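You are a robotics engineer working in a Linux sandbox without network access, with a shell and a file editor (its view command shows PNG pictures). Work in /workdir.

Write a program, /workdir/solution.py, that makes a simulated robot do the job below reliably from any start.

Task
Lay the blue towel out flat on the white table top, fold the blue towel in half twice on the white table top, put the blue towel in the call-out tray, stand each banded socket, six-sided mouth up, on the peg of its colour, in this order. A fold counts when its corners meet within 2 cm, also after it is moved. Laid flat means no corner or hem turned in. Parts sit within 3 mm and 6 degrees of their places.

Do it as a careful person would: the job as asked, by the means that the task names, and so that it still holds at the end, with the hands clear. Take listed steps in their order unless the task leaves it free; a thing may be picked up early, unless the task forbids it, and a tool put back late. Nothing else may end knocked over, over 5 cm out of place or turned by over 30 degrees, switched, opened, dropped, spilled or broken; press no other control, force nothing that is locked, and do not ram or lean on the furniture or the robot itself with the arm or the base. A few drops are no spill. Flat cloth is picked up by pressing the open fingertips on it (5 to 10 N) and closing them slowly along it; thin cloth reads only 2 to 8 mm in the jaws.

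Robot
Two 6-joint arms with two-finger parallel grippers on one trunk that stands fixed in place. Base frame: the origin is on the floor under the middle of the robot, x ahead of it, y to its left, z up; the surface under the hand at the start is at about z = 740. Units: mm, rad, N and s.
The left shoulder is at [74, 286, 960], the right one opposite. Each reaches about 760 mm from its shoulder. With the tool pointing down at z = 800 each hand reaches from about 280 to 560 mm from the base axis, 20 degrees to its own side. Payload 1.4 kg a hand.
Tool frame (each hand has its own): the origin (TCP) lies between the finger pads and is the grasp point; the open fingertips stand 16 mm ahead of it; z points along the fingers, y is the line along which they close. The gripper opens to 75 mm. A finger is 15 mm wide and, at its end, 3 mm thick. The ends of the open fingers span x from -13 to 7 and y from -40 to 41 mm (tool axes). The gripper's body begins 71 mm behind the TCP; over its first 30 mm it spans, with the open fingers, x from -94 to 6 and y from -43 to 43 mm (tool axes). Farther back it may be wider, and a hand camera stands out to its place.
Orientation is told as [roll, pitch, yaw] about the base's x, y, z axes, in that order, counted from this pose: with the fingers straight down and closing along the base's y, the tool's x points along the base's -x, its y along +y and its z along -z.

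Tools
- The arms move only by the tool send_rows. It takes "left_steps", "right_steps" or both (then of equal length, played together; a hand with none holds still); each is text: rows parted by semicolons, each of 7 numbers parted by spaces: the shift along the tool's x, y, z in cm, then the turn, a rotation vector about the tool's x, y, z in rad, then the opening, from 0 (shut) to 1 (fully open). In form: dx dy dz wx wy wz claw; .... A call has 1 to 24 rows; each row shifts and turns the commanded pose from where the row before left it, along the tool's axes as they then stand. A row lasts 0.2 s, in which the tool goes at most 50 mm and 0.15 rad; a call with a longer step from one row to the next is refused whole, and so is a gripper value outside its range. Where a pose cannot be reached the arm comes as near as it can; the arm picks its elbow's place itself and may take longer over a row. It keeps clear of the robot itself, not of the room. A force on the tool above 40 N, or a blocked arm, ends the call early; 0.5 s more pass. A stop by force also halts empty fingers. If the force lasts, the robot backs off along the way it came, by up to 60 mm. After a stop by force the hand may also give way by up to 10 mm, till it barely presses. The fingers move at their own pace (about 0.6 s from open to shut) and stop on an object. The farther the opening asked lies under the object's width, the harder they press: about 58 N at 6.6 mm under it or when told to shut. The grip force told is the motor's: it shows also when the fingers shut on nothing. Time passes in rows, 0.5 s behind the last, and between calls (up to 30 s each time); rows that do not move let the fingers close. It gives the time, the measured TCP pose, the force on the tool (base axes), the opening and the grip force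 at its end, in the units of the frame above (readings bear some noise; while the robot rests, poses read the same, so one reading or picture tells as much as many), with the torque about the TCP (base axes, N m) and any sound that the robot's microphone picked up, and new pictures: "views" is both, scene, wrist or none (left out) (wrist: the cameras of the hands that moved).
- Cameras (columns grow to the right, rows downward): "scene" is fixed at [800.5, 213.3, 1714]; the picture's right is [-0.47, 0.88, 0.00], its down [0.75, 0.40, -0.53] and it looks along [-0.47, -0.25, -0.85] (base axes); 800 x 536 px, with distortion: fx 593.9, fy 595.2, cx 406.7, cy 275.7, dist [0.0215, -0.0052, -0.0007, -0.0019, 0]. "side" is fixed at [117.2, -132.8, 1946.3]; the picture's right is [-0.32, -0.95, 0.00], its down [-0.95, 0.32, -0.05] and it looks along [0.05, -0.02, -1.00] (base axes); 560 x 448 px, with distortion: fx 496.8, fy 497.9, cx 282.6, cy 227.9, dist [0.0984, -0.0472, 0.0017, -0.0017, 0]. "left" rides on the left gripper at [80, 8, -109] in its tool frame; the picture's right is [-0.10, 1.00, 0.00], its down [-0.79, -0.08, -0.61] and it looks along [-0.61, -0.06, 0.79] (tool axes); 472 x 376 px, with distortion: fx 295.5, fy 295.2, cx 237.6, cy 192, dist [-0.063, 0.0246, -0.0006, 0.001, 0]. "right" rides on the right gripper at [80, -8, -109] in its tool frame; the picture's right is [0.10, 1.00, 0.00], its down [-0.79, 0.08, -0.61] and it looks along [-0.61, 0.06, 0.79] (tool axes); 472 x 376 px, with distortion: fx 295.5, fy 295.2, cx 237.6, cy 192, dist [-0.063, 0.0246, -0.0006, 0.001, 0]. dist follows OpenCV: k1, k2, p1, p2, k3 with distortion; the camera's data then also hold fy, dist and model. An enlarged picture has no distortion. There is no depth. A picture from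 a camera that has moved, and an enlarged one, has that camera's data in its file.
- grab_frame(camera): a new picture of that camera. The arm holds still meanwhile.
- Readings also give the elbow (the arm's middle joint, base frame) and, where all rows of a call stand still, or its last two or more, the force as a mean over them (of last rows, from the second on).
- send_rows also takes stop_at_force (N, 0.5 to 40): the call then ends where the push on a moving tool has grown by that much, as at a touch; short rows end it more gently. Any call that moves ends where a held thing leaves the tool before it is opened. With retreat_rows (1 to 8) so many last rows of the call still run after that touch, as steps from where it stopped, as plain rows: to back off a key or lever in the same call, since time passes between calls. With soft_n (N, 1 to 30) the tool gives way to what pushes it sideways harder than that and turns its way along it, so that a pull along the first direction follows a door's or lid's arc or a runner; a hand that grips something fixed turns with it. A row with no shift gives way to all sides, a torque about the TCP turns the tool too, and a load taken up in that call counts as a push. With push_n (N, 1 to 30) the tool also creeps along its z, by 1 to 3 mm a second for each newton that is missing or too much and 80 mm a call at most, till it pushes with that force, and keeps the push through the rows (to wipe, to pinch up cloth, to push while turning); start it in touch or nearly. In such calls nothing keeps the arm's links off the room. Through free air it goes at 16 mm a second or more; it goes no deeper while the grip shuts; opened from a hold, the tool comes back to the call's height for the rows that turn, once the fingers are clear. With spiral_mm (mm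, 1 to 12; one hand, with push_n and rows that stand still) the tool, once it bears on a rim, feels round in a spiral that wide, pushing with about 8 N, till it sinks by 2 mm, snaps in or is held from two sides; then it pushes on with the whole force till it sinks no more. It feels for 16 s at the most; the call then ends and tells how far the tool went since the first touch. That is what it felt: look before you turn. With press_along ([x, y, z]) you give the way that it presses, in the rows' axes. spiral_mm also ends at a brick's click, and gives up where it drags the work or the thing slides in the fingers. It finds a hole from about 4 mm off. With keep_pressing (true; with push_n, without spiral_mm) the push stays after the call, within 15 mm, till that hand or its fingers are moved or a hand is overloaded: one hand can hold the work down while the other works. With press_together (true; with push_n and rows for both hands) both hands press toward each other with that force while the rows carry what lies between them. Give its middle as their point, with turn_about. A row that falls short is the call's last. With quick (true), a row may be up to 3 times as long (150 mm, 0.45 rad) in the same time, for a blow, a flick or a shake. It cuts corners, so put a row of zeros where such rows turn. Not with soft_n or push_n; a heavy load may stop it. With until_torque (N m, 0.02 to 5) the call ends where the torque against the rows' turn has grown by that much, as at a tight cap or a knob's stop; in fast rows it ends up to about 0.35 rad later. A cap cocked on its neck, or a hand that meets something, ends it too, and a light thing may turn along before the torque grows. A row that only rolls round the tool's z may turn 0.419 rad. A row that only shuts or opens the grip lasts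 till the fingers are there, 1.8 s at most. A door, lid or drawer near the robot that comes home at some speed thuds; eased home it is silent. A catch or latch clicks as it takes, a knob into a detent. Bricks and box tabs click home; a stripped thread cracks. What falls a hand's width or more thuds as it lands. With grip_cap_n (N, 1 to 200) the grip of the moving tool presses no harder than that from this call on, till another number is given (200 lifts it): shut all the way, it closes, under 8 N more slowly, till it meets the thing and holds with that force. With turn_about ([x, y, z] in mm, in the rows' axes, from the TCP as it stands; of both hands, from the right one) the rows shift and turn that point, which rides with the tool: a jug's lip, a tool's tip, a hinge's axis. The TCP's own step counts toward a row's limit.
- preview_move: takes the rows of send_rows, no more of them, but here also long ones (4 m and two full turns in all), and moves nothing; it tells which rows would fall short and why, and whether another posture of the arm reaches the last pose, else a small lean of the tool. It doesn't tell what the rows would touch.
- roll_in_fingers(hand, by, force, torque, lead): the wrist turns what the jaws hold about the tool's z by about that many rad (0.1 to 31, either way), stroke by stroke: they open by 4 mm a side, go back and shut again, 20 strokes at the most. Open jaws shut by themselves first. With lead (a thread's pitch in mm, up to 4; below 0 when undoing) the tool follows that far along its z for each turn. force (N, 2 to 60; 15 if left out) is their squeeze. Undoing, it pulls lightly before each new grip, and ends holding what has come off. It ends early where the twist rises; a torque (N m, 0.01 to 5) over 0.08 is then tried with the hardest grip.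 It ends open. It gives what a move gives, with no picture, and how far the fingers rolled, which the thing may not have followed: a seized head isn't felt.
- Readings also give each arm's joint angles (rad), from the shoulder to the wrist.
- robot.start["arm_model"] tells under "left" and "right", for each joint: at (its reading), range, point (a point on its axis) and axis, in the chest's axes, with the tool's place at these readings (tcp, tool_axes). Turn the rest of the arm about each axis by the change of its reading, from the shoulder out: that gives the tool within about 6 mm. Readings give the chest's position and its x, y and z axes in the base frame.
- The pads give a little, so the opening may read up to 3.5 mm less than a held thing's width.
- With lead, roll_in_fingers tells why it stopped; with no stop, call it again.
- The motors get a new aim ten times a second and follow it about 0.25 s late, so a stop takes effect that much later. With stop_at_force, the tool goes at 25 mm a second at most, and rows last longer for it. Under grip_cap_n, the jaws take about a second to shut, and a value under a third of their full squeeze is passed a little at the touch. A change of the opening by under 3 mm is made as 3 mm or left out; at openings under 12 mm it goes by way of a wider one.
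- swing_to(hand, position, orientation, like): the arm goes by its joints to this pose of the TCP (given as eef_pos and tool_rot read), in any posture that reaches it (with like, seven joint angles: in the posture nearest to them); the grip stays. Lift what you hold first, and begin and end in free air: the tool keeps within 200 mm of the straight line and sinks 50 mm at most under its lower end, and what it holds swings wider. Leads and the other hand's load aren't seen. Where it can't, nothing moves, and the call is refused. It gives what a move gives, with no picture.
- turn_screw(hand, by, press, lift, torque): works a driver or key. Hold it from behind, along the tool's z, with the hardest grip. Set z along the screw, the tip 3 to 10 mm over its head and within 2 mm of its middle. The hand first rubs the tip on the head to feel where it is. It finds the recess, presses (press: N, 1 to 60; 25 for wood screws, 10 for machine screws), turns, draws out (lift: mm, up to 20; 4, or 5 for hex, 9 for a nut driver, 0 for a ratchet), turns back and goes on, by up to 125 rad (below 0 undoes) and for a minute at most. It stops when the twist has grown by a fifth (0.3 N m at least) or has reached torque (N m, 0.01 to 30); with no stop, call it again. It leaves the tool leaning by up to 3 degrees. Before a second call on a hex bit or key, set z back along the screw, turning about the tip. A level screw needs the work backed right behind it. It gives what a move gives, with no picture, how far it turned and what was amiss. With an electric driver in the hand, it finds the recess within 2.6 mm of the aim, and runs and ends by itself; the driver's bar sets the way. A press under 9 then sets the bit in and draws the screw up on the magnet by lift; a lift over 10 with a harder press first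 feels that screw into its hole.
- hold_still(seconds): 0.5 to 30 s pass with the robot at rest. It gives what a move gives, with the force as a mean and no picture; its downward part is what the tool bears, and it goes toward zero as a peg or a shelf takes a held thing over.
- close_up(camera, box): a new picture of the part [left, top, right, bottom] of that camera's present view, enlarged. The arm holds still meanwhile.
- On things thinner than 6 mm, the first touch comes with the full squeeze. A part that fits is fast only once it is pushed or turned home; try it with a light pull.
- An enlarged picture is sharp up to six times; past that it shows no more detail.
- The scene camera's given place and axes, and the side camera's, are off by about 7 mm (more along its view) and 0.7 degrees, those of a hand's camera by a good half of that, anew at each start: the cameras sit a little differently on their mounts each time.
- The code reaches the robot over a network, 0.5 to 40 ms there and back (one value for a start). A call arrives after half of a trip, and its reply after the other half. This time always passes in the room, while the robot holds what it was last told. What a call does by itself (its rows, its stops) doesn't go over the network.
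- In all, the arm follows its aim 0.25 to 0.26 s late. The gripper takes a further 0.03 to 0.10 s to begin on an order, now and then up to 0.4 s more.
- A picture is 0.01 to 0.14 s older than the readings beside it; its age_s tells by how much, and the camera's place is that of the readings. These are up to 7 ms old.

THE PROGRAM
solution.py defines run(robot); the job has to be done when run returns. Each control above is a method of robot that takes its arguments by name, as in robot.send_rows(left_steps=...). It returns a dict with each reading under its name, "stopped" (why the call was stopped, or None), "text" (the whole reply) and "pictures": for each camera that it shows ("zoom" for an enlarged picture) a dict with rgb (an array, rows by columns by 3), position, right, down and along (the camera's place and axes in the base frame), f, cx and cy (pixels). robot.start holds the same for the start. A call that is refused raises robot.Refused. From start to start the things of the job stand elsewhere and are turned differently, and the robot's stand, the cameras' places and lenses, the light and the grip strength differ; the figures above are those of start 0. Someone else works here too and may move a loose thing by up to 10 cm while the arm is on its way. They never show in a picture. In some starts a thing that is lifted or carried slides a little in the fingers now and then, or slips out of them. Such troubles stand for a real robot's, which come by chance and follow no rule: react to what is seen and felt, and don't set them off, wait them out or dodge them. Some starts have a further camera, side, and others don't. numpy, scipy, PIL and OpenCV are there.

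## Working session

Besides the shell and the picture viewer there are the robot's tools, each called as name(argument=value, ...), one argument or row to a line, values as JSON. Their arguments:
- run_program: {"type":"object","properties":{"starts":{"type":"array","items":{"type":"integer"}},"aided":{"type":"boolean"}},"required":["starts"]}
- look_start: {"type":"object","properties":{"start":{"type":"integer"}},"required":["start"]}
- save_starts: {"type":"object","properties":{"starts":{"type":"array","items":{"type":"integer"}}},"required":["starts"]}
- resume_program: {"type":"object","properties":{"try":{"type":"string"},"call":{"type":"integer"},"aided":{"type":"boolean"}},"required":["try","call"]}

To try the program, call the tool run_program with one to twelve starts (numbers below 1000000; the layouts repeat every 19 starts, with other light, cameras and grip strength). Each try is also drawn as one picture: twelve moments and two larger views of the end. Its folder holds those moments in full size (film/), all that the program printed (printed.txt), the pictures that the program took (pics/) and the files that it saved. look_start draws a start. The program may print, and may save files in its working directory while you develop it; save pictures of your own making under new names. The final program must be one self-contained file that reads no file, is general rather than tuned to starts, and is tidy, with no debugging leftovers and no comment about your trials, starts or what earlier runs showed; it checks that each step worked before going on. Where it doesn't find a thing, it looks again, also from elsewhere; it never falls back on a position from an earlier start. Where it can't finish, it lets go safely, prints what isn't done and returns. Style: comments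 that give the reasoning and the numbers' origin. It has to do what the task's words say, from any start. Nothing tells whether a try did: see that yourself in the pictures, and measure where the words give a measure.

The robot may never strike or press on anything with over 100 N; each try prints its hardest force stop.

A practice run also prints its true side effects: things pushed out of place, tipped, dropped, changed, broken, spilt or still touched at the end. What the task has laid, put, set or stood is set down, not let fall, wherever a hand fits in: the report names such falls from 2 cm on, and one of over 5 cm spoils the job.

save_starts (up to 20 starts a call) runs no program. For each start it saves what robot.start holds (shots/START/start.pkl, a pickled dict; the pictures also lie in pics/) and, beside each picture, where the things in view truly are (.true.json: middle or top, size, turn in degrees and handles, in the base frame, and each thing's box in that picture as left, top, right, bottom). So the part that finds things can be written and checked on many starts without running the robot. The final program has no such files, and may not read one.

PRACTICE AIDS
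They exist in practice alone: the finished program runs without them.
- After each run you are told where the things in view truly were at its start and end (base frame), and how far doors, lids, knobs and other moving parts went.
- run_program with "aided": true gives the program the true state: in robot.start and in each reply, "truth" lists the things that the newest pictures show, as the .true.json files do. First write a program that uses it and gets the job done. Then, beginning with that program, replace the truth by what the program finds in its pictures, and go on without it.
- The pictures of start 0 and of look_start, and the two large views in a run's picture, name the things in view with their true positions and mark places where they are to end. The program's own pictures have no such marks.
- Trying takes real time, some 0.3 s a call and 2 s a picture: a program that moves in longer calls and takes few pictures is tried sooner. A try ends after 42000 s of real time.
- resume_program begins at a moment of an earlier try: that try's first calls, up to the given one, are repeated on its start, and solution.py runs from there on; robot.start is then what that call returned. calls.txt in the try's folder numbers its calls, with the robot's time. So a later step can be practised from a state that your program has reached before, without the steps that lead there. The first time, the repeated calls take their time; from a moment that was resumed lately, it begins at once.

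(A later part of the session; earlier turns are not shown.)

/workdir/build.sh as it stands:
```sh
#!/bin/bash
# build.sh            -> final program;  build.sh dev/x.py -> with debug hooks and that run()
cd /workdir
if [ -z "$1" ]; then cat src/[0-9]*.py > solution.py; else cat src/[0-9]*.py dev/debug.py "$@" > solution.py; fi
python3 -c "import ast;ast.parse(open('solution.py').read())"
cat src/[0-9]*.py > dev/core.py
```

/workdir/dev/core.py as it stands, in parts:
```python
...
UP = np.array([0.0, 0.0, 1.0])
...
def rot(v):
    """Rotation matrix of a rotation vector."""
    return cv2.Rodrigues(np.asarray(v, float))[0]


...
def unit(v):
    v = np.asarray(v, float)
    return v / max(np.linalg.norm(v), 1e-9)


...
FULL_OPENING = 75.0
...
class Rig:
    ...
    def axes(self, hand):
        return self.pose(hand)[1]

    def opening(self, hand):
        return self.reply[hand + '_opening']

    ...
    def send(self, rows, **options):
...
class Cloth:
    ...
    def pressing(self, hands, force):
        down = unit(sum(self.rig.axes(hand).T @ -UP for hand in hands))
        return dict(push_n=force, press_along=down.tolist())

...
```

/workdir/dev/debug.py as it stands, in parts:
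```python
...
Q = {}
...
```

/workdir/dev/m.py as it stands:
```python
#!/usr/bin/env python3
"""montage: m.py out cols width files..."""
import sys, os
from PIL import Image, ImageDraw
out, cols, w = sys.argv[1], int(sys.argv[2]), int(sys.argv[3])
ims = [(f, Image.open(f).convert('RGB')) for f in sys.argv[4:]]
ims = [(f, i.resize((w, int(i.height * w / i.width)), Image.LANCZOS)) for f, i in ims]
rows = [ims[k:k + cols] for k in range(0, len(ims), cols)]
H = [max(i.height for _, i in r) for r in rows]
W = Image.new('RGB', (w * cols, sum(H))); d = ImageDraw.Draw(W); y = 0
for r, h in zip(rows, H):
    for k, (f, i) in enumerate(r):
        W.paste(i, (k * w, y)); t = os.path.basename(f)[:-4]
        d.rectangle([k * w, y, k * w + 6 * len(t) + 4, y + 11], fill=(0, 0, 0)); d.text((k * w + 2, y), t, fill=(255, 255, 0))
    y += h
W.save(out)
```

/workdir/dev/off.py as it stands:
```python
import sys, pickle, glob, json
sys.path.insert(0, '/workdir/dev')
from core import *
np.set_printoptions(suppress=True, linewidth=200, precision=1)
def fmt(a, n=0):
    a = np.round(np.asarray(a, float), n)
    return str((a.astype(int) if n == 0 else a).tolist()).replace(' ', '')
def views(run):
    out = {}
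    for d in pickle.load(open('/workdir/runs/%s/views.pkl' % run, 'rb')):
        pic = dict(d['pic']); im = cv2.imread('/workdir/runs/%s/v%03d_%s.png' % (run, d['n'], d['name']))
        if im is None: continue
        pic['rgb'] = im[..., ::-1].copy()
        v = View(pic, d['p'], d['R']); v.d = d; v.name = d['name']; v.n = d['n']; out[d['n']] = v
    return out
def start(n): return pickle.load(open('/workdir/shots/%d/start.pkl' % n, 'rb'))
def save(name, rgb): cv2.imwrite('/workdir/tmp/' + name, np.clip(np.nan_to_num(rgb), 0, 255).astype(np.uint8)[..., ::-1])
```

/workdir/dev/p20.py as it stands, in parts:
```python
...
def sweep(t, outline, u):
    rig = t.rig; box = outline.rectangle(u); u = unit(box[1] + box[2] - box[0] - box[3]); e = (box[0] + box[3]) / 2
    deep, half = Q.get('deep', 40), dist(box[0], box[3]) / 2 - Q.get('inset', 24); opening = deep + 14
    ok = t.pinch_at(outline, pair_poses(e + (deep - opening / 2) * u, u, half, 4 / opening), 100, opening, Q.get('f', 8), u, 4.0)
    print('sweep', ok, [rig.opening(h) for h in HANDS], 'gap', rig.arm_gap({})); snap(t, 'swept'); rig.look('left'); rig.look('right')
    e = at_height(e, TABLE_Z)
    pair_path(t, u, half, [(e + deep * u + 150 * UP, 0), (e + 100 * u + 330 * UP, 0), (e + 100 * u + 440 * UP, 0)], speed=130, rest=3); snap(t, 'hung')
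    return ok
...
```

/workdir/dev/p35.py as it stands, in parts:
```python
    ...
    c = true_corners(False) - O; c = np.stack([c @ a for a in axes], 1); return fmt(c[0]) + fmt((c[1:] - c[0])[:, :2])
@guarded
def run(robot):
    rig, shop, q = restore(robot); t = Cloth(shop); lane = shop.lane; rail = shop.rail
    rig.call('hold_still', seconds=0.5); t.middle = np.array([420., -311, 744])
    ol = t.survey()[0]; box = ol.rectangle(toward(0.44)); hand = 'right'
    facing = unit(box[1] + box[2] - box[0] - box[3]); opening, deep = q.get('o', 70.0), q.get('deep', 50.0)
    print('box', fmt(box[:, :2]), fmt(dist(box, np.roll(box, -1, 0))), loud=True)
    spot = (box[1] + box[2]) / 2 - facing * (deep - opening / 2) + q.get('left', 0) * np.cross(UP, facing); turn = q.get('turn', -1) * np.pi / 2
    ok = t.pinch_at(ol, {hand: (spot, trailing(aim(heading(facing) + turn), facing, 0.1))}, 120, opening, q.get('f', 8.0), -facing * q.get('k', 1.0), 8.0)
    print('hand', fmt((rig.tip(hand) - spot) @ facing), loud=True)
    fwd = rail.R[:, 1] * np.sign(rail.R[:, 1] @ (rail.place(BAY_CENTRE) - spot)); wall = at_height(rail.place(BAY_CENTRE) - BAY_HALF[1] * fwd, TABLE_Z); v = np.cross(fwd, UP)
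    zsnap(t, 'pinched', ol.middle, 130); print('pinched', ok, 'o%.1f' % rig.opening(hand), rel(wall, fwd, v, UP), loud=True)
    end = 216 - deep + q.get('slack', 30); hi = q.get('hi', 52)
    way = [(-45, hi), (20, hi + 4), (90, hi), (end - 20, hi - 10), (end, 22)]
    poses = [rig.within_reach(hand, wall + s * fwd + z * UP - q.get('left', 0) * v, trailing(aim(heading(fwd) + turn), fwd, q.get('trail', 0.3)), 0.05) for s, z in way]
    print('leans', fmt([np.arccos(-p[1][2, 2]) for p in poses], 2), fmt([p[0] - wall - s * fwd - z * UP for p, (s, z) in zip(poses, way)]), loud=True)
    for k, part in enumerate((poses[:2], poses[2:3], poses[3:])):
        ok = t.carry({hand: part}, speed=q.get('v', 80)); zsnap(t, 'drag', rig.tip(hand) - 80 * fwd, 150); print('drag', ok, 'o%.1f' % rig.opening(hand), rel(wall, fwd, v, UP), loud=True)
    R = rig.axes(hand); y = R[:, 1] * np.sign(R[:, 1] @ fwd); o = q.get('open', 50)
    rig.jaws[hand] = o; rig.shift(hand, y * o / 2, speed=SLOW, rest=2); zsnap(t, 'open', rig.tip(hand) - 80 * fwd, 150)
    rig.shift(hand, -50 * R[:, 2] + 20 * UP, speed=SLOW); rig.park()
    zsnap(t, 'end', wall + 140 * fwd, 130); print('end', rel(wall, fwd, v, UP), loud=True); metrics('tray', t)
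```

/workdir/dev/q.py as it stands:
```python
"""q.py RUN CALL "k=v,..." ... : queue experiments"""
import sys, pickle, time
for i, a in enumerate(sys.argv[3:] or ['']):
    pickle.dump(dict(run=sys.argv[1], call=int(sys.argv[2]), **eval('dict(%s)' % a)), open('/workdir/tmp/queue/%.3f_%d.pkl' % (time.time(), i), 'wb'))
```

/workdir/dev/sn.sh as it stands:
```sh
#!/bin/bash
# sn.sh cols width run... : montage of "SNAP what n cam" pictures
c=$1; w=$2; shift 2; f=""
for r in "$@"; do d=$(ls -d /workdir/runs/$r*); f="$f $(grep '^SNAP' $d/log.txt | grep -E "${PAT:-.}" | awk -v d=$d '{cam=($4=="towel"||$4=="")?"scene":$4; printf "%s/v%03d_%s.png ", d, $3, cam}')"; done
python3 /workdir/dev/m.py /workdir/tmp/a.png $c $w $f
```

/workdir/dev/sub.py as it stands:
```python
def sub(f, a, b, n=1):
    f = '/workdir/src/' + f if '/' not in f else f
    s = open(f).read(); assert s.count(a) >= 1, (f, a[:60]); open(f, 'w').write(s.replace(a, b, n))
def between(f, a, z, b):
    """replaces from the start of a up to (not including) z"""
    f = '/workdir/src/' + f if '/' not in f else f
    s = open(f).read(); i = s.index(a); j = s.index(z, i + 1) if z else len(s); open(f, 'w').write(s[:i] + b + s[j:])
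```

View /workdir/tmp/a.png

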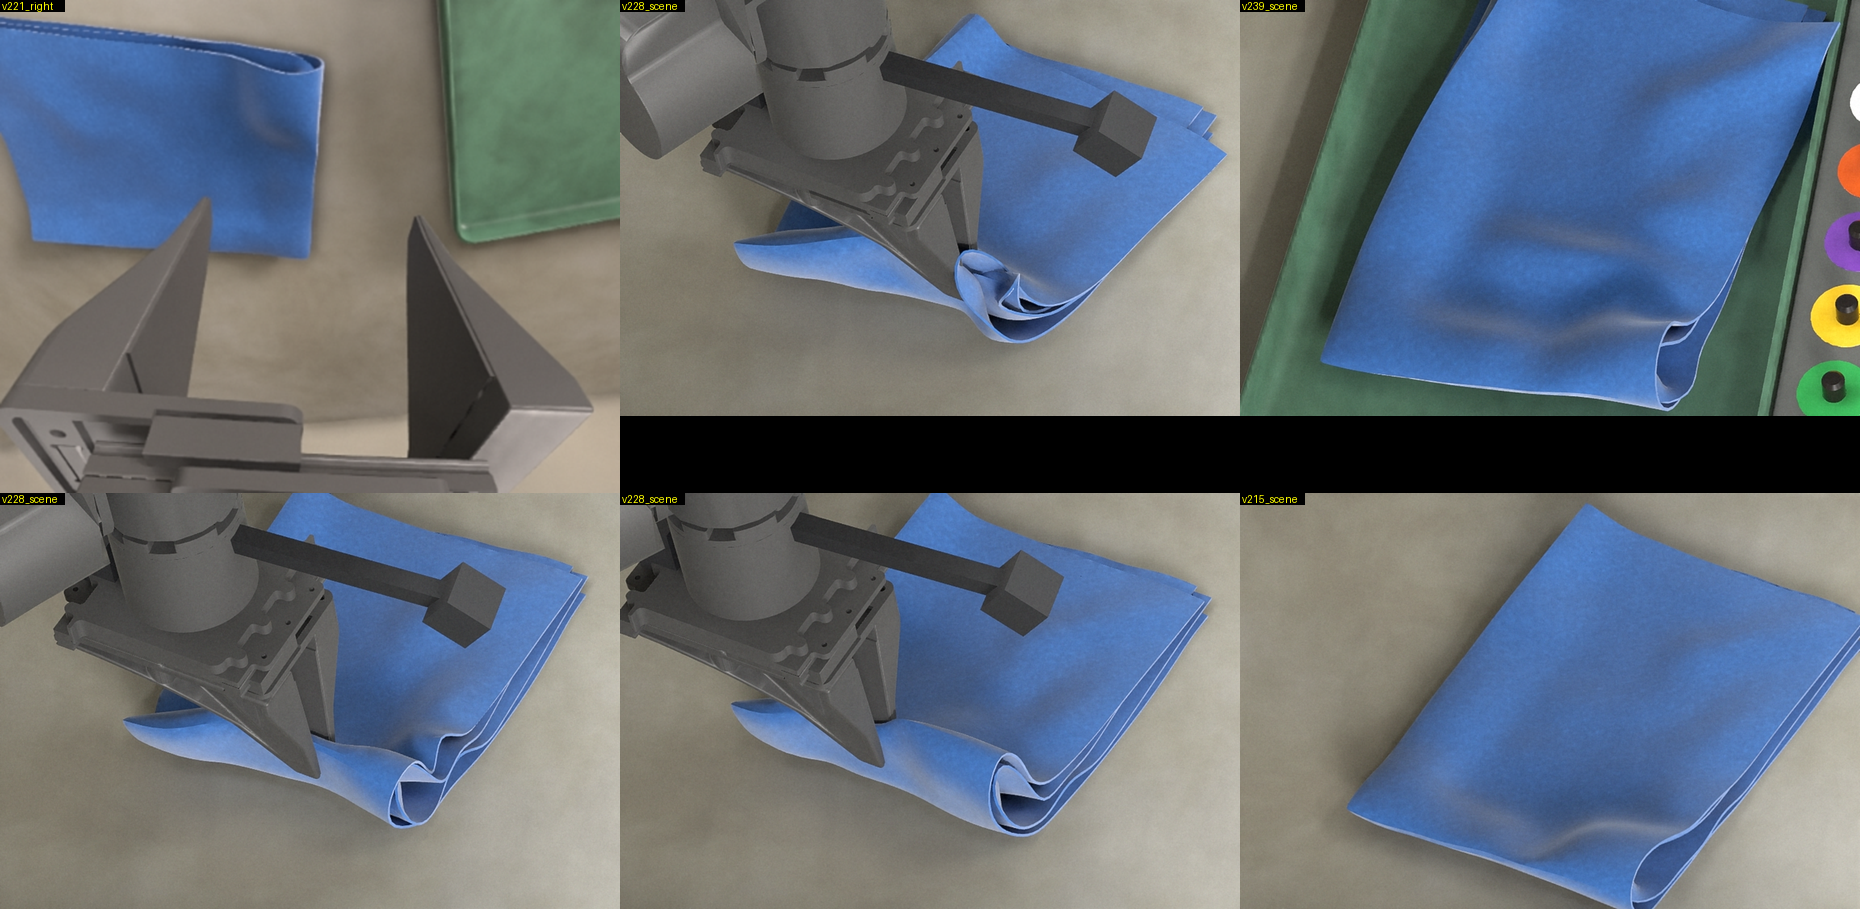

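```bash
cd /workdir; python3 - <<'E'
import sys; sys.path.insert(0,'dev')
from sub import *
sub('dev/p35.py',"@guarded","""def sweep(self, hands, opening, along, force):
    rig, hand = self.rig, hands[0]; rig.jaws[hand] = 0; axis = np.cross(UP, -unit(along))
    tilt = lambda o: min(Q.get('thick', 4) / max(o, 1), Q.get('most', 0.35))
    for _ in range(5):
        now = rig.opening(hand); openings = np.linspace(now, 0, int(now / 6) + 2); R = rig.axes(hand); rows = []
        for a, b in list(zip(openings, openings[1:])) + [(0, 0)] * 2:
            turn = axis * (tilt(b) - tilt(a))
            rows.append(np.r_[R.T @ along * (a - b) / 20, R.T @ turn, b / FULL_OPENING]); R = rot(turn) @ R
        if 'left the tool' not in (rig.send({hand: rows}, **self.pressing(hands, force))['stopped'] or ''): break
Cloth.slide_jaws = sweep
@guarded""")
sub('dev/p35.py',"facing, 0.1))}, 120","facing, q.get('thick', 4) / opening))}, 120")
sub('dev/p35.py',"- q.get('left', 0) * v, trailing","- q.get('left', 0) * 0.3 * v, trailing")
E
./build.sh dev/p35.py; python3 dev/q.py 069_start7 215 "f=8,k=1.4,left=35,thick=4" "f=8,k=1.4,left=35,thick=4,deep=35,o=55" "f=6,k=1.6,left=20,thick=5,deep=55,o=70"
```

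```text
(no output)
```

resume_program(
  try="069_start7",
  call=215,
  aided=true,
)

```text
start 7: the program ran to its end; ended at 445 s after 24 calls; force stops 0; side effects: none; picture: runs/074_start7/film.png
truly, at the start (base frame, mm): blue towel middle [397.0, -260.0, 768.0], its own corners [[517.0, -193.0, 741.0], [432.0, -250.0, 741.0], [251.0, -316.0, 741.0], [350.0, -186.0, 741.0]], 20% lying open; white table top top [304.0, -474.0, 740.0], turned 45.0 degrees; call-out tray top [678.0, -70.0, 744.0], turned -135.0 degrees; red banded socket middle [430.0, 8.0, 755.0], turned -157.0 degrees; blue banded socket middle [424.0, -40.0, 755.0], turned -175.0 degrees; green banded socket middle [297.0, -60.0, 755.0], turned 97.0 degrees; yellow banded socket middle [515.0, 65.0, 755.0], turned 95.0 degrees; purple banded socket middle [566.0, 163.0, 755.0], turned -68.0 degrees; orange banded socket middle [576.0, 218.0, 755.0], turned 37.0 degrees; white banded socket middle [487.0, 116.0, 755.0], turned -174.0 degrees; black banded socket middle [262.0, -85.0, 755.0], turned -33.0 degrees; pink banded socket middle [656.0, 210.0, 755.0], turned -67.0 degrees
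truly, at the end (base frame, mm): blue towel middle [680.0, -88.0, 749.0], its own corners [[553.0, -90.0, 746.0], [554.0, -91.0, 745.0], [561.0, -90.0, 749.0], [562.0, -93.0, 748.0]], 26% lying open; white table top top [304.0, -474.0, 740.0], turned 45.0 degrees; call-out tray top [678.0, -70.0, 744.0], turned -135.0 degrees; red banded socket middle [430.0, 8.0, 755.0], turned -157.0 degrees; blue banded socket middle [424.0, -40.0, 755.0], turned -175.0 degrees; green banded socket middle [297.0, -60.0, 755.0], turned 97.0 degrees; yellow banded socket middle [515.0, 65.0, 755.0], turned 95.0 degrees; purple banded socket middle [566.0, 163.0, 755.0], turned -68.0 degrees; orange banded socket middle [576.0, 218.0, 755.0], turned 37.0 degrees; white banded socket middle [487.0, 116.0, 755.0], turned -174.0 degrees; black banded socket middle [262.0, -85.0, 755.0], turned -33.0 degrees; pink banded socket middle [656.0, 210.0, 755.0], turned -67.0 degrees; folded orange t-shirt middle [-190.0, -785.0, 769.0], turned -134.0 degrees; folded orange t-shirt middle [-174.0, -793.0, 749.0], turned -136.0 degrees
EXP {'run': '069_start7', 'call': 215, 'f': 8, 'k': 1.4, 'left': 35, 'thick': 4}
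box [[360,-427],[555,-333],[491,-199],[294,-287]] [217,148,216,155]
hand -59
pinched True o3.8 [-290,-128,2][[11,0],[4,1],[-5,8]]
leans [0.17,0.2,0.4,0.68,0.78] [[-7,7,0],[-7,7,0],[-7,7,0],[-7,7,0],[-7,7,0]]
drag True o3.8 [-134,-74,2][[11,-2],[12,1],[5,8]]
drag True o3.8 [-47,-74,1][[4,2],[8,4],[5,9]]
drag True o3.8 [58,-75,6][[-1,1],[6,6],[4,9]]
end [55,-74,6][[0,1],[6,6],[4,8]]
RES tray   t445 #239 open 0.26 d01 2 d23 3 d03 10 d12 8 d02 9 d13 9
```

resume_program(
  try="069_start7",
  call=215,
  aided=true,
)

```text
start 7: the program ran to its end; ended at 445 s after 24 calls; force stops 0; side effects: none; picture: runs/075_start7/film.png
truly, at the start (base frame, mm): blue towel middle [397.0, -260.0, 768.0], its own corners [[517.0, -193.0, 741.0], [432.0, -250.0, 741.0], [251.0, -316.0, 741.0], [350.0, -186.0, 741.0]], 20% lying open; white table top top [304.0, -474.0, 740.0], turned 45.0 degrees; call-out tray top [678.0, -70.0, 744.0], turned -135.0 degrees; red banded socket middle [430.0, 8.0, 755.0], turned -157.0 degrees; blue banded socket middle [424.0, -40.0, 755.0], turned -175.0 degrees; green banded socket middle [297.0, -60.0, 755.0], turned 97.0 degrees; yellow banded socket middle [515.0, 65.0, 755.0], turned 95.0 degrees; purple banded socket middle [566.0, 163.0, 755.0], turned -68.0 degrees; orange banded socket middle [576.0, 218.0, 755.0], turned 37.0 degrees; white banded socket middle [487.0, 116.0, 755.0], turned -174.0 degrees; black banded socket middle [262.0, -85.0, 755.0], turned -33.0 degrees; pink banded socket middle [656.0, 210.0, 755.0], turned -67.0 degrees
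truly, at the end (base frame, mm): blue towel middle [688.0, -94.0, 749.0], its own corners [[561.0, -103.0, 746.0], [565.0, -98.0, 745.0], [566.0, -108.0, 749.0], [568.0, -109.0, 748.0]], 26% lying open; white table top top [304.0, -474.0, 740.0], turned 45.0 degrees; call-out tray top [678.0, -70.0, 744.0], turned -135.0 degrees; red banded socket middle [430.0, 8.0, 755.0], turned -157.0 degrees; blue banded socket middle [424.0, -40.0, 755.0], turned -175.0 degrees; green banded socket middle [297.0, -60.0, 755.0], turned 97.0 degrees; yellow banded socket middle [515.0, 65.0, 755.0], turned 95.0 degrees; purple banded socket middle [566.0, 163.0, 755.0], turned -68.0 degrees; orange banded socket middle [576.0, 218.0, 755.0], turned 37.0 degrees; white banded socket middle [487.0, 116.0, 755.0], turned -174.0 degrees; black banded socket middle [262.0, -85.0, 755.0], turned -33.0 degrees; pink banded socket middle [656.0, 210.0, 755.0], turned -67.0 degrees; folded orange t-shirt middle [-190.0, -785.0, 769.0], turned -134.0 degrees; folded orange t-shirt middle [-174.0, -793.0, 749.0], turned -136.0 degrees
EXP {'run': '069_start7', 'call': 215, 'f': 8, 'k': 1.4, 'left': 35, 'thick': 4, 'deep': 35, 'o': 55}
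box [[360,-427],[555,-333],[491,-199],[294,-287]] [217,148,216,155]
hand -45
pinched True o6.7 [-284,-134,2][[11,1],[4,4],[-1,8]]
leans [0.17,0.2,0.4,0.78,0.83] [[-7,7,0],[-7,7,0],[-7,7,0],[-7,7,0],[-7,7,0]]
drag True o6.1 [-155,-59,2][[11,-3],[7,1],[4,7]]
drag True o3.5 [-71,-59,1][[11,-2],[5,2],[4,8]]
drag True o3.5 [53,-60,6][[6,-1],[0,7],[1,9]]
end [52,-59,6][[6,-1],[0,7],[1,9]]
RES tray   t445 #239 open 0.26 d01 6 d23 2 d03 9 d12 11 d02 8 d13 12
```

resume_program(
  try="069_start7",
  call=215,
  aided=true,
)

```text
start 7: the program ran to its end; ended at 445 s after 24 calls; force stops 0; side effects: none; picture: runs/076_start7/film.png
truly, at the start (base frame, mm): blue towel middle [397.0, -260.0, 768.0], its own corners [[517.0, -193.0, 741.0], [432.0, -250.0, 741.0], [251.0, -316.0, 741.0], [350.0, -186.0, 741.0]], 20% lying open; white table top top [304.0, -474.0, 740.0], turned 45.0 degrees; call-out tray top [678.0, -70.0, 744.0], turned -135.0 degrees; red banded socket middle [430.0, 8.0, 755.0], turned -157.0 degrees; blue banded socket middle [424.0, -40.0, 755.0], turned -175.0 degrees; green banded socket middle [297.0, -60.0, 755.0], turned 97.0 degrees; yellow banded socket middle [515.0, 65.0, 755.0], turned 95.0 degrees; purple banded socket middle [566.0, 163.0, 755.0], turned -68.0 degrees; orange banded socket middle [576.0, 218.0, 755.0], turned 37.0 degrees; white banded socket middle [487.0, 116.0, 755.0], turned -174.0 degrees; black banded socket middle [262.0, -85.0, 755.0], turned -33.0 degrees; pink banded socket middle [656.0, 210.0, 755.0], turned -67.0 degrees
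truly, at the end (base frame, mm): blue towel middle [678.0, -83.0, 749.0], its own corners [[552.0, -101.0, 746.0], [554.0, -96.0, 745.0], [560.0, -100.0, 750.0], [558.0, -108.0, 748.0]], 26% lying open; white table top top [304.0, -474.0, 740.0], turned 45.0 degrees; call-out tray top [678.0, -70.0, 744.0], turned -135.0 degrees; red banded socket middle [430.0, 8.0, 755.0], turned -157.0 degrees; blue banded socket middle [424.0, -40.0, 755.0], turned -175.0 degrees; green banded socket middle [297.0, -60.0, 755.0], turned 97.0 degrees; yellow banded socket middle [515.0, 65.0, 755.0], turned 95.0 degrees; purple banded socket middle [566.0, 163.0, 755.0], turned -68.0 degrees; orange banded socket middle [576.0, 218.0, 755.0], turned 37.0 degrees; white banded socket middle [487.0, 116.0, 755.0], turned -174.0 degrees; black banded socket middle [262.0, -85.0, 755.0], turned -33.0 degrees; pink banded socket middle [656.0, 210.0, 755.0], turned -67.0 degrees; folded orange t-shirt middle [-190.0, -785.0, 769.0], turned -134.0 degrees; folded orange t-shirt middle [-174.0, -793.0, 749.0], turned -136.0 degrees
EXP {'run': '069_start7', 'call': 215, 'f': 6, 'k': 1.6, 'left': 20, 'thick': 5, 'deep': 55, 'o': 70}
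box [[360,-427],[555,-333],[491,-199],[294,-287]] [217,148,216,155]
hand -62
pinched True o3.5 [-307,-114,2][[11,-1],[4,1],[-5,8]]
leans [0.17,0.24,0.4,0.68,0.78] [[-4,4,0],[-4,4,0],[-4,4,0],[-4,4,0],[-4,4,0]]
drag True o3.5 [-138,-57,2][[10,-4],[8,-1],[0,8]]
drag True o3.5 [-56,-62,1][[8,-2],[8,1],[0,10]]
drag True o3.5 [47,-67,6][[5,-2],[6,5],[0,10]]
end [47,-67,6][[5,-2],[6,5],[-1,9]]
RES tray   t445 #239 open 0.26 d01 5 d23 8 d03 9 d12 9 d02 9 d13 13
```

```bash
cd /workdir; PAT="pinched|end" dev/sn.sh 6 320 074 075 076
```

```text
(no output)
```

View /workdir/tmp/a.png

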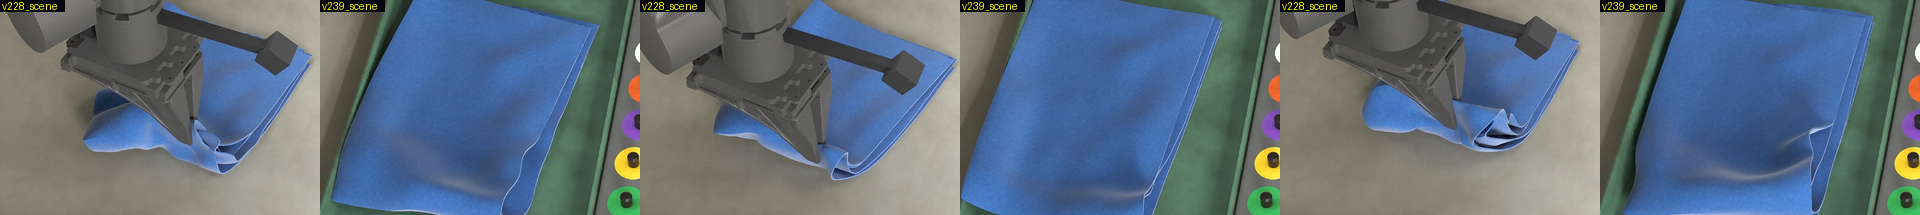

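```bash
cd /workdir; cat src/50_outline.py; grep -n "into tray" -A4 runs/065_start12/log.txt | cut -c1-200 | head -8
```

```text
# ----------------------------------------------------------------------------------------------
# The towel's outline on the table
# ----------------------------------------------------------------------------------------------

TOWEL_LONG, TOWEL_SHORT = 432.0, 294.0  # measured on the flat towel
TOWEL_DIAGONAL = np.hypot(TOWEL_LONG, TOWEL_SHORT)
TOWEL_AREA = TOWEL_LONG * TOWEL_SHORT
CLOTH_Z = TABLE_Z + 2.0


def balanced(view, blur):
    """The picture's logarithm, without the colour cast that its grey parts show."""
    light = np.log(cv2.GaussianBlur(view.rgb.astype(np.float32), (0, 0), blur) + 6)
    cast = light - light[..., 2:]
    grey = (np.abs(cast) < [0.35, 0.2, 1]).all(-1) & (light[..., 1] > np.log(50))
    return light - np.median(cast[grey], 0) if grey.any() else light


def blueness(view):
    """About 0.5 on the towel, 0.25 in its sheen and 0 on the table."""
    r, g, b = np.moveaxis(balanced(view, 0.7), -1, 0)
    return np.minimum(0.55 * (b - r), 1.2 * (b - g))


class Corner:
    """A point that juts out of the outline. `trust` tells how much it looks like a true corner."""

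    def __init__(self, point, sides, trust):
        self.point, self.sides, self.trust = point, sides, trust


class Outline:
    """The blue patch nearest to a place, as one view shows it on the table."""

    def __init__(self, view, near, half, tray, least_area=8000.0):
        self.view = view
        self.plan = Plan(at_height(near, CLOTH_Z), half, 1.0)
        points = self.plan.points()
        values = view.sample(points, blueness(view))
        blue = cv2.morphologyEx(np.uint8((np.nan_to_num(values) > 0.17) & ~tray(points)), cv2.MORPH_OPEN, np.ones((3, 3), np.uint8))
        patches = [c[:, 0] for c in cv2.findContours(blue, cv2.RETR_EXTERNAL, cv2.CHAIN_APPROX_NONE)[0]
                   if cv2.contourArea(c) > least_area]
        self.found = bool(patches)
        if not self.found:
            return
        patch = min(patches, key=lambda c: dist(self.plan.place(c), near).min())
        self.mask = cv2.fillPoly(np.zeros_like(blue), [patch], 1)
        self.depths = cv2.distanceTransform(np.pad(self.mask, 1), cv2.DIST_L2, 5)[1:-1, 1:-1]
        self.area = float(self.mask.sum())
        rim = self.plan.place(patch)
        length = np.r_[0, np.cumsum(dist(rim, np.roll(rim, -1, 0)))]
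        closed = np.vstack([rim, rim[:1]])
        self.rim = np.stack([np.interp(np.arange(0, length[-1], 1.05), length, c) for c in closed.T], 1)  # about 1 mm apart
        self.middle = self.plan.place(np.argwhere(self.mask).mean(0)[::-1])

    def depth(self, points):
        """How far inside the outline the points lie."""
        cells = self.plan.cells(points)
        return ndimage.map_coordinates(self.depths, [cells[..., 1], cells[..., 0]], order=1)

    def extreme(self, direction):
        return self.rim[(self.rim @ direction).argmax()]

    def corners(self):
        """A true corner is a sharp right angle between straight hems; the end of a fold seldom is."""
        rim = ndimage.gaussian_filter1d(self.rim, 1.0, axis=0, mode='wrap')
        before, after = np.roll(rim, 22, 0) - rim, np.roll(rim, -22, 0) - rim
        angle = np.arccos(np.clip((before * after).sum(1) / np.linalg.norm(before, axis=1) / np.linalg.norm(after, axis=1), -1, 1))
        tips = np.flatnonzero((angle == ndimage.minimum_filter1d(angle, 35, mode='wrap')) & (angle < 2.5)
                              & (self.depth(rim + (before + after) / 3) > 0.5))
        corners = []
        for tip in tips:
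            lines = [rim[(tip + way * np.arange(5, 36)) % len(rim)] for way in (-1, 1)]
            sides = [unit(line[-8:].mean(0) - line[:8].mean(0)) for line in lines]
            bow = sum(np.cross(line - line.mean(0), side)[:, 2].std() for line, side in zip(lines, sides))
            along = np.linalg.lstsq(np.stack([sides[0], -sides[1]], 1), lines[1].mean(0) - lines[0].mean(0), rcond=None)[0]
            apex = lines[0].mean(0) + along[0] * sides[0]
            blunt = dist(apex, self.rim).min()
            skew = np.degrees(np.arcsin(np.clip(sides[0] @ sides[1], -1, 1)))
            trust = 1 / (1 + (skew / 14) ** 2 + (bow / 1.5) ** 2 + (blunt / 4) ** 2)
            corners.append(Corner(apex if blunt < 4 else rim[tip], sides, trust))
        return corners

    def hem_evidence(self, corner, held):
        """The share of the way from a corner to a held one along which a hem can be followed.

        A hem shows as the outline, or as a thin dark line where it lies on cloth; under cloth it does not show.
        """
        way = unit(at_height(held - corner, 0))
        along, across = np.arange(0, dist(held, corner) - 110), np.arange(-60.0, 61)  # the grip crumples the rest
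        points = corner + along[:, None, None] * way + across[:, None] * np.cross(UP, way)
        light = np.log(10 + np.nan_to_num(self.view.sample(points))[..., 2])
        line = ndimage.gaussian_filter(light, (2.5, 1.5), order=(0, 2))
        depth = self.depth(points)
        grain = np.median(np.abs(line[depth > 5])) + 1e-6 if (depth > 5).any() else 1.0
        shown = np.where(depth > 5, np.clip(line / grain / 3 - 0.7, 0, 1), depth > 0)
        best = np.where(np.abs(across) < 8, 0.0, -np.inf)
        for row in shown[:len(shown) // 4 * 4].reshape(-1, 4, len(across)).mean(1):  # the path may veer by 2 mm in 4
            best = row + ndimage.grey_dilation(best, structure=-0.12 * np.abs(np.arange(-2, 3)))
        return best.max() / (len(along) // 4)

    def rectangle(self, along):
        """Where the hems of a four-sided outline meet. The first side runs nearest to `along`, and the
        third corner lies to the left of it."""
        box = at_height(cv2.boxPoints(cv2.minAreaRect(self.rim[:, :2].astype(np.float32))), CLOTH_Z)
        if np.cross(box[1] - box[0], box[2] - box[1])[2] < 0:
            box = box[::-1]
        box = np.roll(box, -np.argmax([unit(b - a) @ along for a, b in zip(box, np.roll(box, -1, 0))]), 0)
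        corners = []
        for k, corner in enumerate(box):
            ways = unit(box[k - 1] - corner), unit(box[(k + 1) % 4] - corner)
            u, v = ((self.rim - corner) @ way for way in ways)
            hems = u[(v > 20) & (v < 75) & (u < v)], v[(u > 20) & (u < 75) & (v < u)]
            corners.append(corner + sum(way * (np.median(hem) if len(hem) else 0) for way, hem in zip(ways, hems)))
        return np.array(corners)

    def pinch_spot(self, near, R, opening, inset, free):
        """The spot nearest to a point where both fingertips stand `inset` inside the cloth, or None."""
        spots = Plan(at_height(near, CLOTH_Z), 100, 2.0).points().reshape(-1, 3)
        half = R[:, 1] * (opening + 3) / 2  # a fingertip is 3 mm thick and 15 wide
        wide = np.cross(R[:, 1], UP) * 7.5
        spots = spots[np.minimum.reduce([self.depth(spots + k * half + j * wide) for k in (-1, 0, 1) for j in (-1, 1)]) >= inset]
        behind = -R[:, 2] * 35 / -R[2, 2]  # where the fingers pass the height of a socket
        spots = spots[np.all([free(spots + k * half + j * behind) for k in (-1, 1) for j in (0, 1)], 0)]
        return spots[dist(spots, near).argmin()] if len(spots) else None

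    def as_seen(self, spot, view, clear):
        """Where a hand's camera shows a spot of this outline, or None if the towel has been moved."""
        rim = ndimage.gaussian_filter1d(self.rim, 3.0, axis=0, mode='wrap')
        normals = np.cross(np.roll(rim, -4, 0) - np.roll(rim, 4, 0), UP)[::4]
        rim, normals = rim[::4], normals / np.linalg.norm(normals, axis=1, keepdims=True)
        normals *= np.sign(np.mean(self.depth(rim - 4 * normals) - self.depth(rim + 4 * normals)))
        across = np.arange(-20, 20.1, 0.5)
        lines = rim[:, None] + normals[:, None] * across[:, None]
        shown = clear(lines).all(1) & (dist(rim, view.p) < 2 * (view.p[2] - CLOTH_Z))  # flatter sights are too unsure
        if shown.sum() < 20:
            return None
        rim, normals = rim[shown], normals[shown]
        profiles = np.nan_to_num(view.sample(lines[shown], blueness(view)))
        offset, fall = peak_of(-ndimage.gaussian_filter1d(profiles, 2.0, order=1, axis=1), across)
        found, nadir = rim + normals * offset[:, None], at_height(view.p, CLOTH_Z)
        spread = np.array([8.0, 8.0, 0.02, 0.025])  # shift, turn, and scale from an error in the camera's height

        def misfit(x):
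            placed = spot + (rim - spot) @ rot([0, 0, x[2]]).T + [x[0], x[1], 0]
            return np.r_[((nadir + (placed - nadir) * (1 + x[3]) - found) * normals).sum(1) * (fall > 0.01) / 2, x / spread]

        fit = least_squares(misfit, np.zeros(4), loss='soft_l1', x_scale=spread)
        agree = (np.abs(fit.fun[:-4]) < 2) & (fall > 0.01)
        print('as_seen', fmt(fit.x, 3), len(agree), '%.2f' % agree.mean())
        return spot + [fit.x[0], fit.x[1], 0] if agree.mean() > 0.6 else None


def lowest_point(views, held, clear_of_fingers):
    """The lowest point of the cloth that hangs from `held`, carved from a hand camera's views, or None.

    A single view gives no depth; the cloth is then taken to hang straight under the hand.
    """
    cell = 3.0
    points = Plan(at_height(held, 0), 135, cell).points() + np.arange(held[2] - 545, held[2] - 110, cell)[:, None, None, None] * UP
    cloth, seen = np.ones(points.shape[:-1], bool), 0
    for view in views:
        # The tip is often pale with sheen. So is a window, but not in the same place from all sides.
        blue = view.sample(points, cv2.dilate(np.float32(blueness(view) > 0.11), np.ones((5, 5), np.uint8)))
        clear = clear_of_fingers(view, points)
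        cloth &= ~clear | (blue > 0.5)
        seen = seen + clear
    if len(views) == 1:
        cloth &= np.abs((points - held) @ unit(at_height(held - views[0].p, 0))) < 6
    parts, count = ndimage.label(cloth & (seen >= min(len(views), 3)), np.ones((3, 3, 3)))
    if not count:
        return None
    sizes = np.bincount(parts.ravel())
    towel = points[(parts > 0) & (sizes[parts] > 0.1 * sizes[1:].max())]
    bottom = towel[:, 2].min()
    tip = towel[towel[:, 2].argmin()]
    return at_height(towel[(towel[:, 2] < bottom + 20) & (dist(towel, tip) < 25)].mean(0), bottom + cell)
332:into tray left 1.5707963267948966 0.0 [[473,503,944],[474,393,896],[475,318,789],[475,278,760]] [0.3,0.3,0.5,0.5]
333-  #380 t694 r24 l [355,315,905] F[-2,0,-1] o75.0 g0 
334-  #381 t698 r17 l [270,-64,866] F[-2,3,-1] o75.0 g0 
335-as_seen [-6.802,-8.261,0.017,0.033] 60 0.90
336-  #384 t700 r3 l [265,-83,798] F[-1,4,1] o69.9 g0 
--
350:into tray left 1.5707963267948966 0.0 [[473,503,944],[474,393,896],[475,318,789],[475,278,760]] [0.3,0.3,0.5,0.5]
351-  #398 t726 r24 l [357,313,900] F[1,0,0] o75.0 g0 
```

```bash
cd /workdir; sed -n 336,349p runs/065_start12/log.txt | cut -c1-150; sed -n 351,360p runs/065_start12/log.txt | cut -c1-150; cat dev/p32.py; cat dev/mock.py | head -60
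```

```text
  #384 t700 r3 l [265,-83,798] F[-1,4,1] o69.9 g0 
  #385 t701 r4 l [265,-83,796] F[0,1,1] o69.9 g0 
  #386 t706 r24 l [354,420,915] F[4,1,1] o75.0 g0 
  #387 t711 r18 l [53,560,947] F[0,-3,-2] o75.0 g0 
survey at 389 2
     towel [[367,-264,741],[353,-244,741],[372,-257,746],[367,-265,742]] 0.25 top 779.0 apart ['10', '25']
STEP 2 False
RES state2 t711 #389 open 0.25 d01 24 d23 10 d03 1 d12 24 d02 10 d13 25
  #392 t715 r18 r [382,-253,832] F[-4,0,0] o74.8 g0 
  #395 t720 r17 r [53,-560,950] F[0,4,-3] o74.8 g0 
fold data till 395
folded? over [2,-4,-3,-4] blunt [7,3,9,2] area 0.985
tray scene 0.50 0.67 [-0.1,0.1,0.1] -0.001
tray side 0.93 0.73 [0.1,0.6,-0.7] -0.001
  #398 t726 r24 l [357,313,900] F[1,0,0] o75.0 g0 
  #399 t730 r17 l [271,-65,861] F[-2,3,0] o75.0 g0 
as_seen [-7.322,-8.426,0.011,0.036] 57 0.88
  #402 t733 r3 l [265,-82,797] F[1,0,2] o69.9 g0 
  #403 t733 r4 l [265,-82,796] F[0,-1,1] o69.9 g0 
  #404 t739 r24 l [352,419,917] F[-2,-1,-2] o75.0 g0 
  #405 t743 r18 l [52,560,952] F[0,-5,-2] o75.0 g0 
survey at 407 2
     towel [[367,-264,741],[353,-244,741],[372,-257,746],[367,-265,742]] 0.25 top 779.0 apart ['10', '25']
STEP 2 False
_run = run
_T = Towel.__init__
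def _dT(self, shop):
    save_state(shop.rig, Dbg.cal, edge=vars(shop.edge), lane=vars(shop.lane), sockets=shop.sockets); print('towel begins at', Dbg.n, 't%.0f' % shop.rig.reply['clock'], 'lane', fmt(shop.lane.origin), fmt(shop.lane.out, 2), shop.lane.depth, loud=True)
    Dbg.verbose = True; Dbg.shop = shop; _T(self, shop)
Towel.__init__ = _dT
_L = Laying.lay_out
def _dL(self, anew):
    o = _L(self, anew); metrics('flat', self); return o
Laying.lay_out = _dL
@guarded
def run(robot):
    global TIME_LIMIT
    TIME_LIMIT = 640
    _run(robot); Dbg.rig.look('scene')
    print('RES end t%.0f' % Dbg.rig.reply['clock'], 'cpu %.0f' % time.process_time(), 'wall %.0f' % (time.time() - Dbg.t0), loud=True)
"""Kinematic mock: exercises the towel's code paths and checks reach, for any saved start."""
from off import *
import core, time, builtins
LOG = []
core.fmt = fmt; core.Q = {}
for n in ('check_sockets', 'check_one', 'check_held', 'snap', 'true_corners', 'fold_data'): setattr(core, n, lambda *a: None)
core.print = lambda *a, **k: LOG.append(' '.join(map(str, a)))
class Refused(Exception): pass
class Robot:
    Refused = Refused
    def __init__(s, n): s.start = start(n); s.r = {k: v for k, v in s.start.items() if k != 'pictures'}; s.r['stopped'] = None; s.notes = []
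    def hold_still(s, seconds): s.r['clock'] += seconds + .8; return dict(s.r)
    def send_rows(s, **a):
        paths = {}
        for h in HANDS:
            if h + '_steps' not in a: continue
            p, R = s.rig.arms[h].read(s.r); rows = np.array([[float(v) for v in r.split()] for r in a[h + '_steps'].split(';')])
            assert np.linalg.norm(rows[:, :3], axis=1).max() <= 5 and np.linalg.norm(rows[:, 3:6], axis=1).max() <= .15 and len(rows) <= 24
            paths[h] = []
            for r in rows: p = p + R @ r[:3] * 10; R = R @ rot(r[3:6]); paths[h].append((p + R @ FINGER_END, R))
            if 'push_n' in a and abs((R @ a['press_along'])[2]) > .9: p = p + UP * (TABLE_Z + 2 - (p + R @ FINGER_END)[2])
            s.r[h + '_eef_pos'] = p; s.r[h + '_tool_rot'] = Rotation.from_matrix(R @ FINGERS_DOWN).as_euler('xyz'); s.r[h + '_opening'] = max(rows[-1, 6] * 75, 3)
        for i in range(len(rows)):
            gap = s.rig.arm_gap({h: paths[h][i] for h in paths})
            room = min(s.rig.room(h, *paths[h][i]) for h in paths)
            if gap < 45 or room < 0.015:
                import traceback
                s.notes.append('%s gap %.0f room %.2f %s' % ([f.name for f in traceback.extract_stack() if f.name not in ('send_rows', 'call', 'send', 'move', 'carry', 'go', 'shift')][-1], gap, room, ''.join(h[0] + fmt(paths[h][i][0]) for h in paths if s.rig.room(h, *paths[h][i]) == room))); break
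        s.r['clock'] += .2 * len(rows) + .7
        return dict(s.r)
def things(n): return {t['name'] + ('_bay' if 'top' in t and 'tray' in t['name'] else ''): t for f in glob.glob('/workdir/shots/%d/pics/*.true.json' % n) for t in json.load(open(f))['things']}
def setup(n):
    robot = Robot(n); rig = robot.rig = Rig(robot); T = things(n); bay = T['call-out tray_bay']; yaw = np.radians(bay['yaw'] + 90)
    shop = Shop.__new__(Shop); shop.rig = rig; shop.rail = Rail(*(np.array(bay['top']) - rot([0, 0, yaw]) @ BAY_CENTRE)[:2], yaw); rig.ground = shop.ground; shop.bay_filling = 0
    top = T['white table top']; shop.edge = TableEdge.__new__(TableEdge); shop.edge.inward = toward(np.radians(top['yaw'] - 90)); shop.edge.inward *= np.sign(shop.edge.inward[0])
    shop.edge.point = np.array(top['top']) - 335 * shop.edge.inward
    shop.sockets = {COLOURS.index(k.split()[0]): np.array(t['centre']) for k, t in T.items() if 'socket' in k}
    shop.follow_tray = lambda: None; rig.poly = None; rig.T = T
    def look(name, points=None):
        rig.steady(name); v = rig.outlook(name); im = np.full(v.rgb.shape, 200, np.uint8); poly = rig.poly
        ring = np.vstack([np.linspace(a, b, 30) for a, b in zip(poly, np.roll(poly, -1, 0))])
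        if name in HANDS: ring = ring[(ring - v.p) @ v.R[:, 2] > 20]
        if len(ring) > 3: cv2.fillPoly(im, [np.int32(np.clip(v.pixels(ring), -3000, 3000) * 16)], (50, 80, 190), cv2.LINE_AA, 4)
        return View(dict(v.picture, rgb=im), v.p, v.R)
    rig.look = rig.look_at = look
    return robot, rig, shop
def rect(o, a, b): return at_height(np.array([o, o + a, o + a + b, o + b]), CLOTH_Z)
if __name__ == '__main__':
  for n in map(int, sys.argv[1:]):
    t0 = time.time(); robot, rig, shop = setup(n); out = []
    c = np.array(rig.T['blue towel']['corners']); rig.poly = at_height(cv2.boxPoints(cv2.minAreaRect(np.float32(c[:, :2]))), CLOTH_Z); first = rig.poly
    class S:
        survey = lambda s, w: None
        def clear(s, test):
            s.k = [k for k, p in shop.sockets.items() if test(p, 0)]; m = Sockets(shop); m.sights = [type('F', (), dict(clutter=lambda s, p: np.zeros(len(p))))()]
            for k in shop.sockets: m.mouths[k] = UP
            for k in s.k:
                p = m.plan(k, lambda spot: not test(spot, 15)); out.append('%s%s' % (COLOURS[k][:3], '+%.0f' % dist(p[1][0], m.places[k]) if p else 'X'))
                if p: m.places[k] = p[1][0]
    rig.park(); clear_lane(shop, S()); lane = shop.lane; t1 = time.time()
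```

```bash
cd /workdir; cp src/64_fold.py tmp/64_fold_old.py; grep -n "slide_jaws\|pinch_at\|close_on" src/*.py | cut -c1-90; sed -n 60,100p dev/mock.py; sed -n 75,152p src/10_geometry.py; grep -n "BAY_\|^TRAY_\|^PEGS" src/40_rail.py
```

```text
src/60_towel.py:96:            if not poses or self.close_on(poses, opening):
src/60_towel.py:100:    def pinch_at(self, outline, poses, height, *how):
src/60_towel.py:109:        return self.close_on(exact, *how)
src/60_towel.py:115:    def slide_jaws(self, hands, opening, along, force):
src/60_towel.py:139:    def close_on(self, poses, opening=PINCH_OPENING, force=PINCH_FORCE
src/60_towel.py:142:        self.slide_jaws(list(poses), 0, along, force)
src/64_fold.py:63:        if not self.pinch_at(outline, grips, 100):
src/64_fold.py:156:        if lean is None or not self.pinch_at(outline, {'right': (spot, 
src/64_fold.py:212:        if not self.pinch_at(outline, {hand: (spot, trailing(aim(headin
    rig.park(); clear_lane(shop, S()); lane = shop.lane; t1 = time.time()
    t = Towel(shop); out.append('plan %.0fs' % (time.time() - t1))
    core.lowest_point = lambda views, held, c: held - 490 * UP
    def step(name, f):
        c = rig.reply['clock']; r = f(); out.append('%s%s %.0f' % (name, '' if r is not None and r is not False else ' FAIL', rig.reply['clock'] - c)); return r
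    step('any', lambda: t.take_any_corner(t.survey())) or (t.put_down(), setattr(rig, 'poly', rect(lane.place(50, 30), 350 * lane.side, 150 * lane.out)), step('any', lambda: t.take_any_corner(t.survey())))
    step('low', t.take_lowest_corner)
    t.stretch = lambda: 480 if len(out) < 99 and not hasattr(t, 'second') else 394
    def fhe(e):
        t.second = 1; h = rig.tip('left'); rig.poly = np.array([at_height(h, CLOTH_Z), lane.place(40, 500), lane.place(270, 360)]); return t.survey(park=False)[0], lane.place(270, 360)
    t.free_hem_end = fhe
    step('hem', t.take_long_hem); step('out', lambda: t.lay_outward(394))
    rig.poly = rect(lane.place(20, 0), 432 * lane.side, 250 * lane.out); o = t.survey()[0]; ends = [o.extreme(-lane.out + w * lane.side) for w in (-1, 1)]
    g = [t.plan_pinch(o, h, e, heading(ends[1] - ends[0])) for h, e in zip(HANDS, ends)]
    step('near', lambda: all(g) and t.pinch_corners({h: (e, *x[1:]) for h, e, x in zip(HANDS, ends, g)}) and t.hang(DROP + 70, True)); step('in', lambda: t.lay_inward(394))
    rig.poly = rect(lane.place(max(lane.depth - 380, 0), 0), 432 * lane.side, 294 * lane.out); o = t.survey()[0]; ends = [o.extreme(-lane.out + w * lane.side) for w in (-1, 1)]
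    step('wipe', lambda: t.smooth_near_hem(o, ends) or True)
    def after(name, poly):
        f = getattr(t, name)
        def g(o): r = step(name[-6:], lambda: f(o)); rig.poly = poly(); assert r, out; return r
        setattr(t, name, g)
    after('fold_lengthwise', lambda: rect(lane.place(27, 0), 432 * lane.side, 147 * lane.out))
    def packet():
        poses, f = t.table_way; a = toward(yaw_of(poses[-1][1])); return rect(poses[-1][0] + 40 * f - 113 * a, -216 * f, 147 * a)
    after('fold_across', packet)
    after('put_in_tray', lambda: rect(shop.rail.place(BAY_CENTRE + [-73, -108, 0]), 216 * shop.rail.R[:, 1], 147 * shop.rail.R[:, 0]))
    try: t.fold_into_tray()
    except AssertionError: out.append('STOP')
    rig.jaws['left'] = 0; rig.go('left', lane.place(100, 50, 300), aim(0)); t.put_down(); let_go_safely(rig)
    print(n, ' | '.join(out), '\n    ', sorted(set(robot.notes)), '%.0fs' % (time.time() - t0), flush=True)


def chain(hand, q):
    """Places of shoulder, elbow, wrist pitch, wrist yaw and TCP, and the tool's axes."""
    R = rot([0, 0, q[0]])
    points = [SHOULDER[hand] + R[:, 0] * SHOULDER_OUT]
    for length, pitch in ((UPPER_ARM, q[1]), (FOREARM, q[1] + q[2] - FOREARM_BEND), (WRIST, q[1] + q[2] + q[3])):
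        points.append(points[-1] + length * (np.sin(pitch) * R[:, 0] + np.cos(pitch) * UP))
    R = R @ rot([0, q[1] + q[2] + q[3], 0]) @ rot([-q[4], 0, 0]) @ rot([0, 0, q[5]])
    return np.array(points + [points[-1] + R @ WRIST_TO_TCP]), R


def joints_for(hand, p, R):
    """Closed-form inverse of chain(), elbow up. Out of reach, the elbow comes out past its stop."""
    w = p - R @ WRIST_TO_TCP - SHOULDER[hand]
    turn = heading(w)
    out, side, z = toward(turn), toward(turn + np.pi / 2), R[:, 2]
    pitch = np.arctan2(z @ out, z[2]) % (2 * np.pi)
    r, h = w @ out - SHOULDER_OUT - WRIST * np.sin(pitch), w[2] - WRIST * np.cos(pitch)
    c = (r * r + h * h - UPPER_ARM ** 2 - FOREARM ** 2) / (2 * UPPER_ARM * FOREARM)
    bend = np.arccos(max(c, -1.0)) if c <= 1 else 1 - c
    shoulder = np.arctan2(r, h) - np.arctan2(FOREARM * np.sin(bend), UPPER_ARM + FOREARM * np.cos(bend))
    x0 = out * np.cos(pitch) - UP * np.sin(pitch)
    return np.array([turn, shoulder, bend + FOREARM_BEND, pitch - shoulder - bend - FOREARM_BEND,
                     np.arcsin(np.clip(z @ side, -1, 1)), np.arctan2(R[:, 0] @ np.cross(z, x0), R[:, 0] @ x0)])


class Arm:
    """Converts between what the motors read and where the hand truly is.

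    The task says that the two differ by millimetres and 2 to 6 degrees. That is modelled by a zero
    error of each joint, sag of the three pitch joints in step with the hand's lever about them,
    a shift of the whole arm and an error of the camera's mount. `error` holds these 18 numbers.
    """
    SPREAD = np.r_[0.02, 0.02, 0.02, 0.05, 0.05, 0.05,  # joint zeros, rad
                   0.02, 0.02, 0.02,                    # sag, rad per metre of lever
                   2.0, 2.0, 2.0,                       # shift, mm
                   3.0, 3.0, 4.0, 0.006, 0.006, 0.006]  # mount: "a good half" of 7 mm and 0.7 degrees
    USUAL = np.r_[np.zeros(6), 0.02, 0.02, 0.02, np.zeros(9)]

    def __init__(self, hand, start):
        self.hand = hand
        self.error = self.USUAL.copy()
        p, R = self.read(start)
        view = View(start['pictures'][hand])
        self.mount = R.T @ (view.p - p), R.T @ view.R

    def read(self, reply):
        return (np.array(reply[self.hand + '_eef_pos'], float),
                Rotation.from_euler('xyz', reply[self.hand + '_tool_rot']).as_matrix() @ FINGERS_DOWN)

    def joint_error(self, q, error):
        points, _ = chain(self.hand, q)
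        levers = (points[4] - points[:3]) @ toward(q[0]) / 1000
        return error[:6] + np.r_[0, error[6:9] * levers, 0, 0]

    def true_pose(self, q, error=None):
        error = self.error if error is None else error
        points, R = chain(self.hand, q + self.joint_error(q, error))
        return points[4] + error[9:12], R

    def motor_joints(self, p, R):
        q = joints_for(self.hand, p - self.error[9:12], R)
        return q - self.joint_error(q - self.error[:6], self.error)

    def room(self, p, R):
        """How far (rad) the nearest joint stays from its stop; below zero the pose is out of reach."""
        q = self.motor_joints(p, R)
        return min((q - JOINT_LOW).min(), (JOINT_HIGH - q).min())

    def camera_in_tool(self, error=None):
        error = self.error if error is None else error
        return self.mount[0] + error[12:15], rot(error[15:18]) @ self.mount[1]

    def camera_pose(self, q, error=None):
        p, R = self.true_pose(q, error)
        place, axes = self.camera_in_tool(error)
        return p + R @ place, R @ axes
16:PEGS = np.array([[0.0, (4 - k) * PEG_PITCH, 0.0] for k in range(9)])
17:TRAY_X, TRAY_Y = (-44.0, 226.0), 165.0
18:BAY_CENTRE, BAY_HALF = np.array([125.0, 0.0, TABLE_Z + 4 - RAIL_Z]), np.array([95.0, 158.0])
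```

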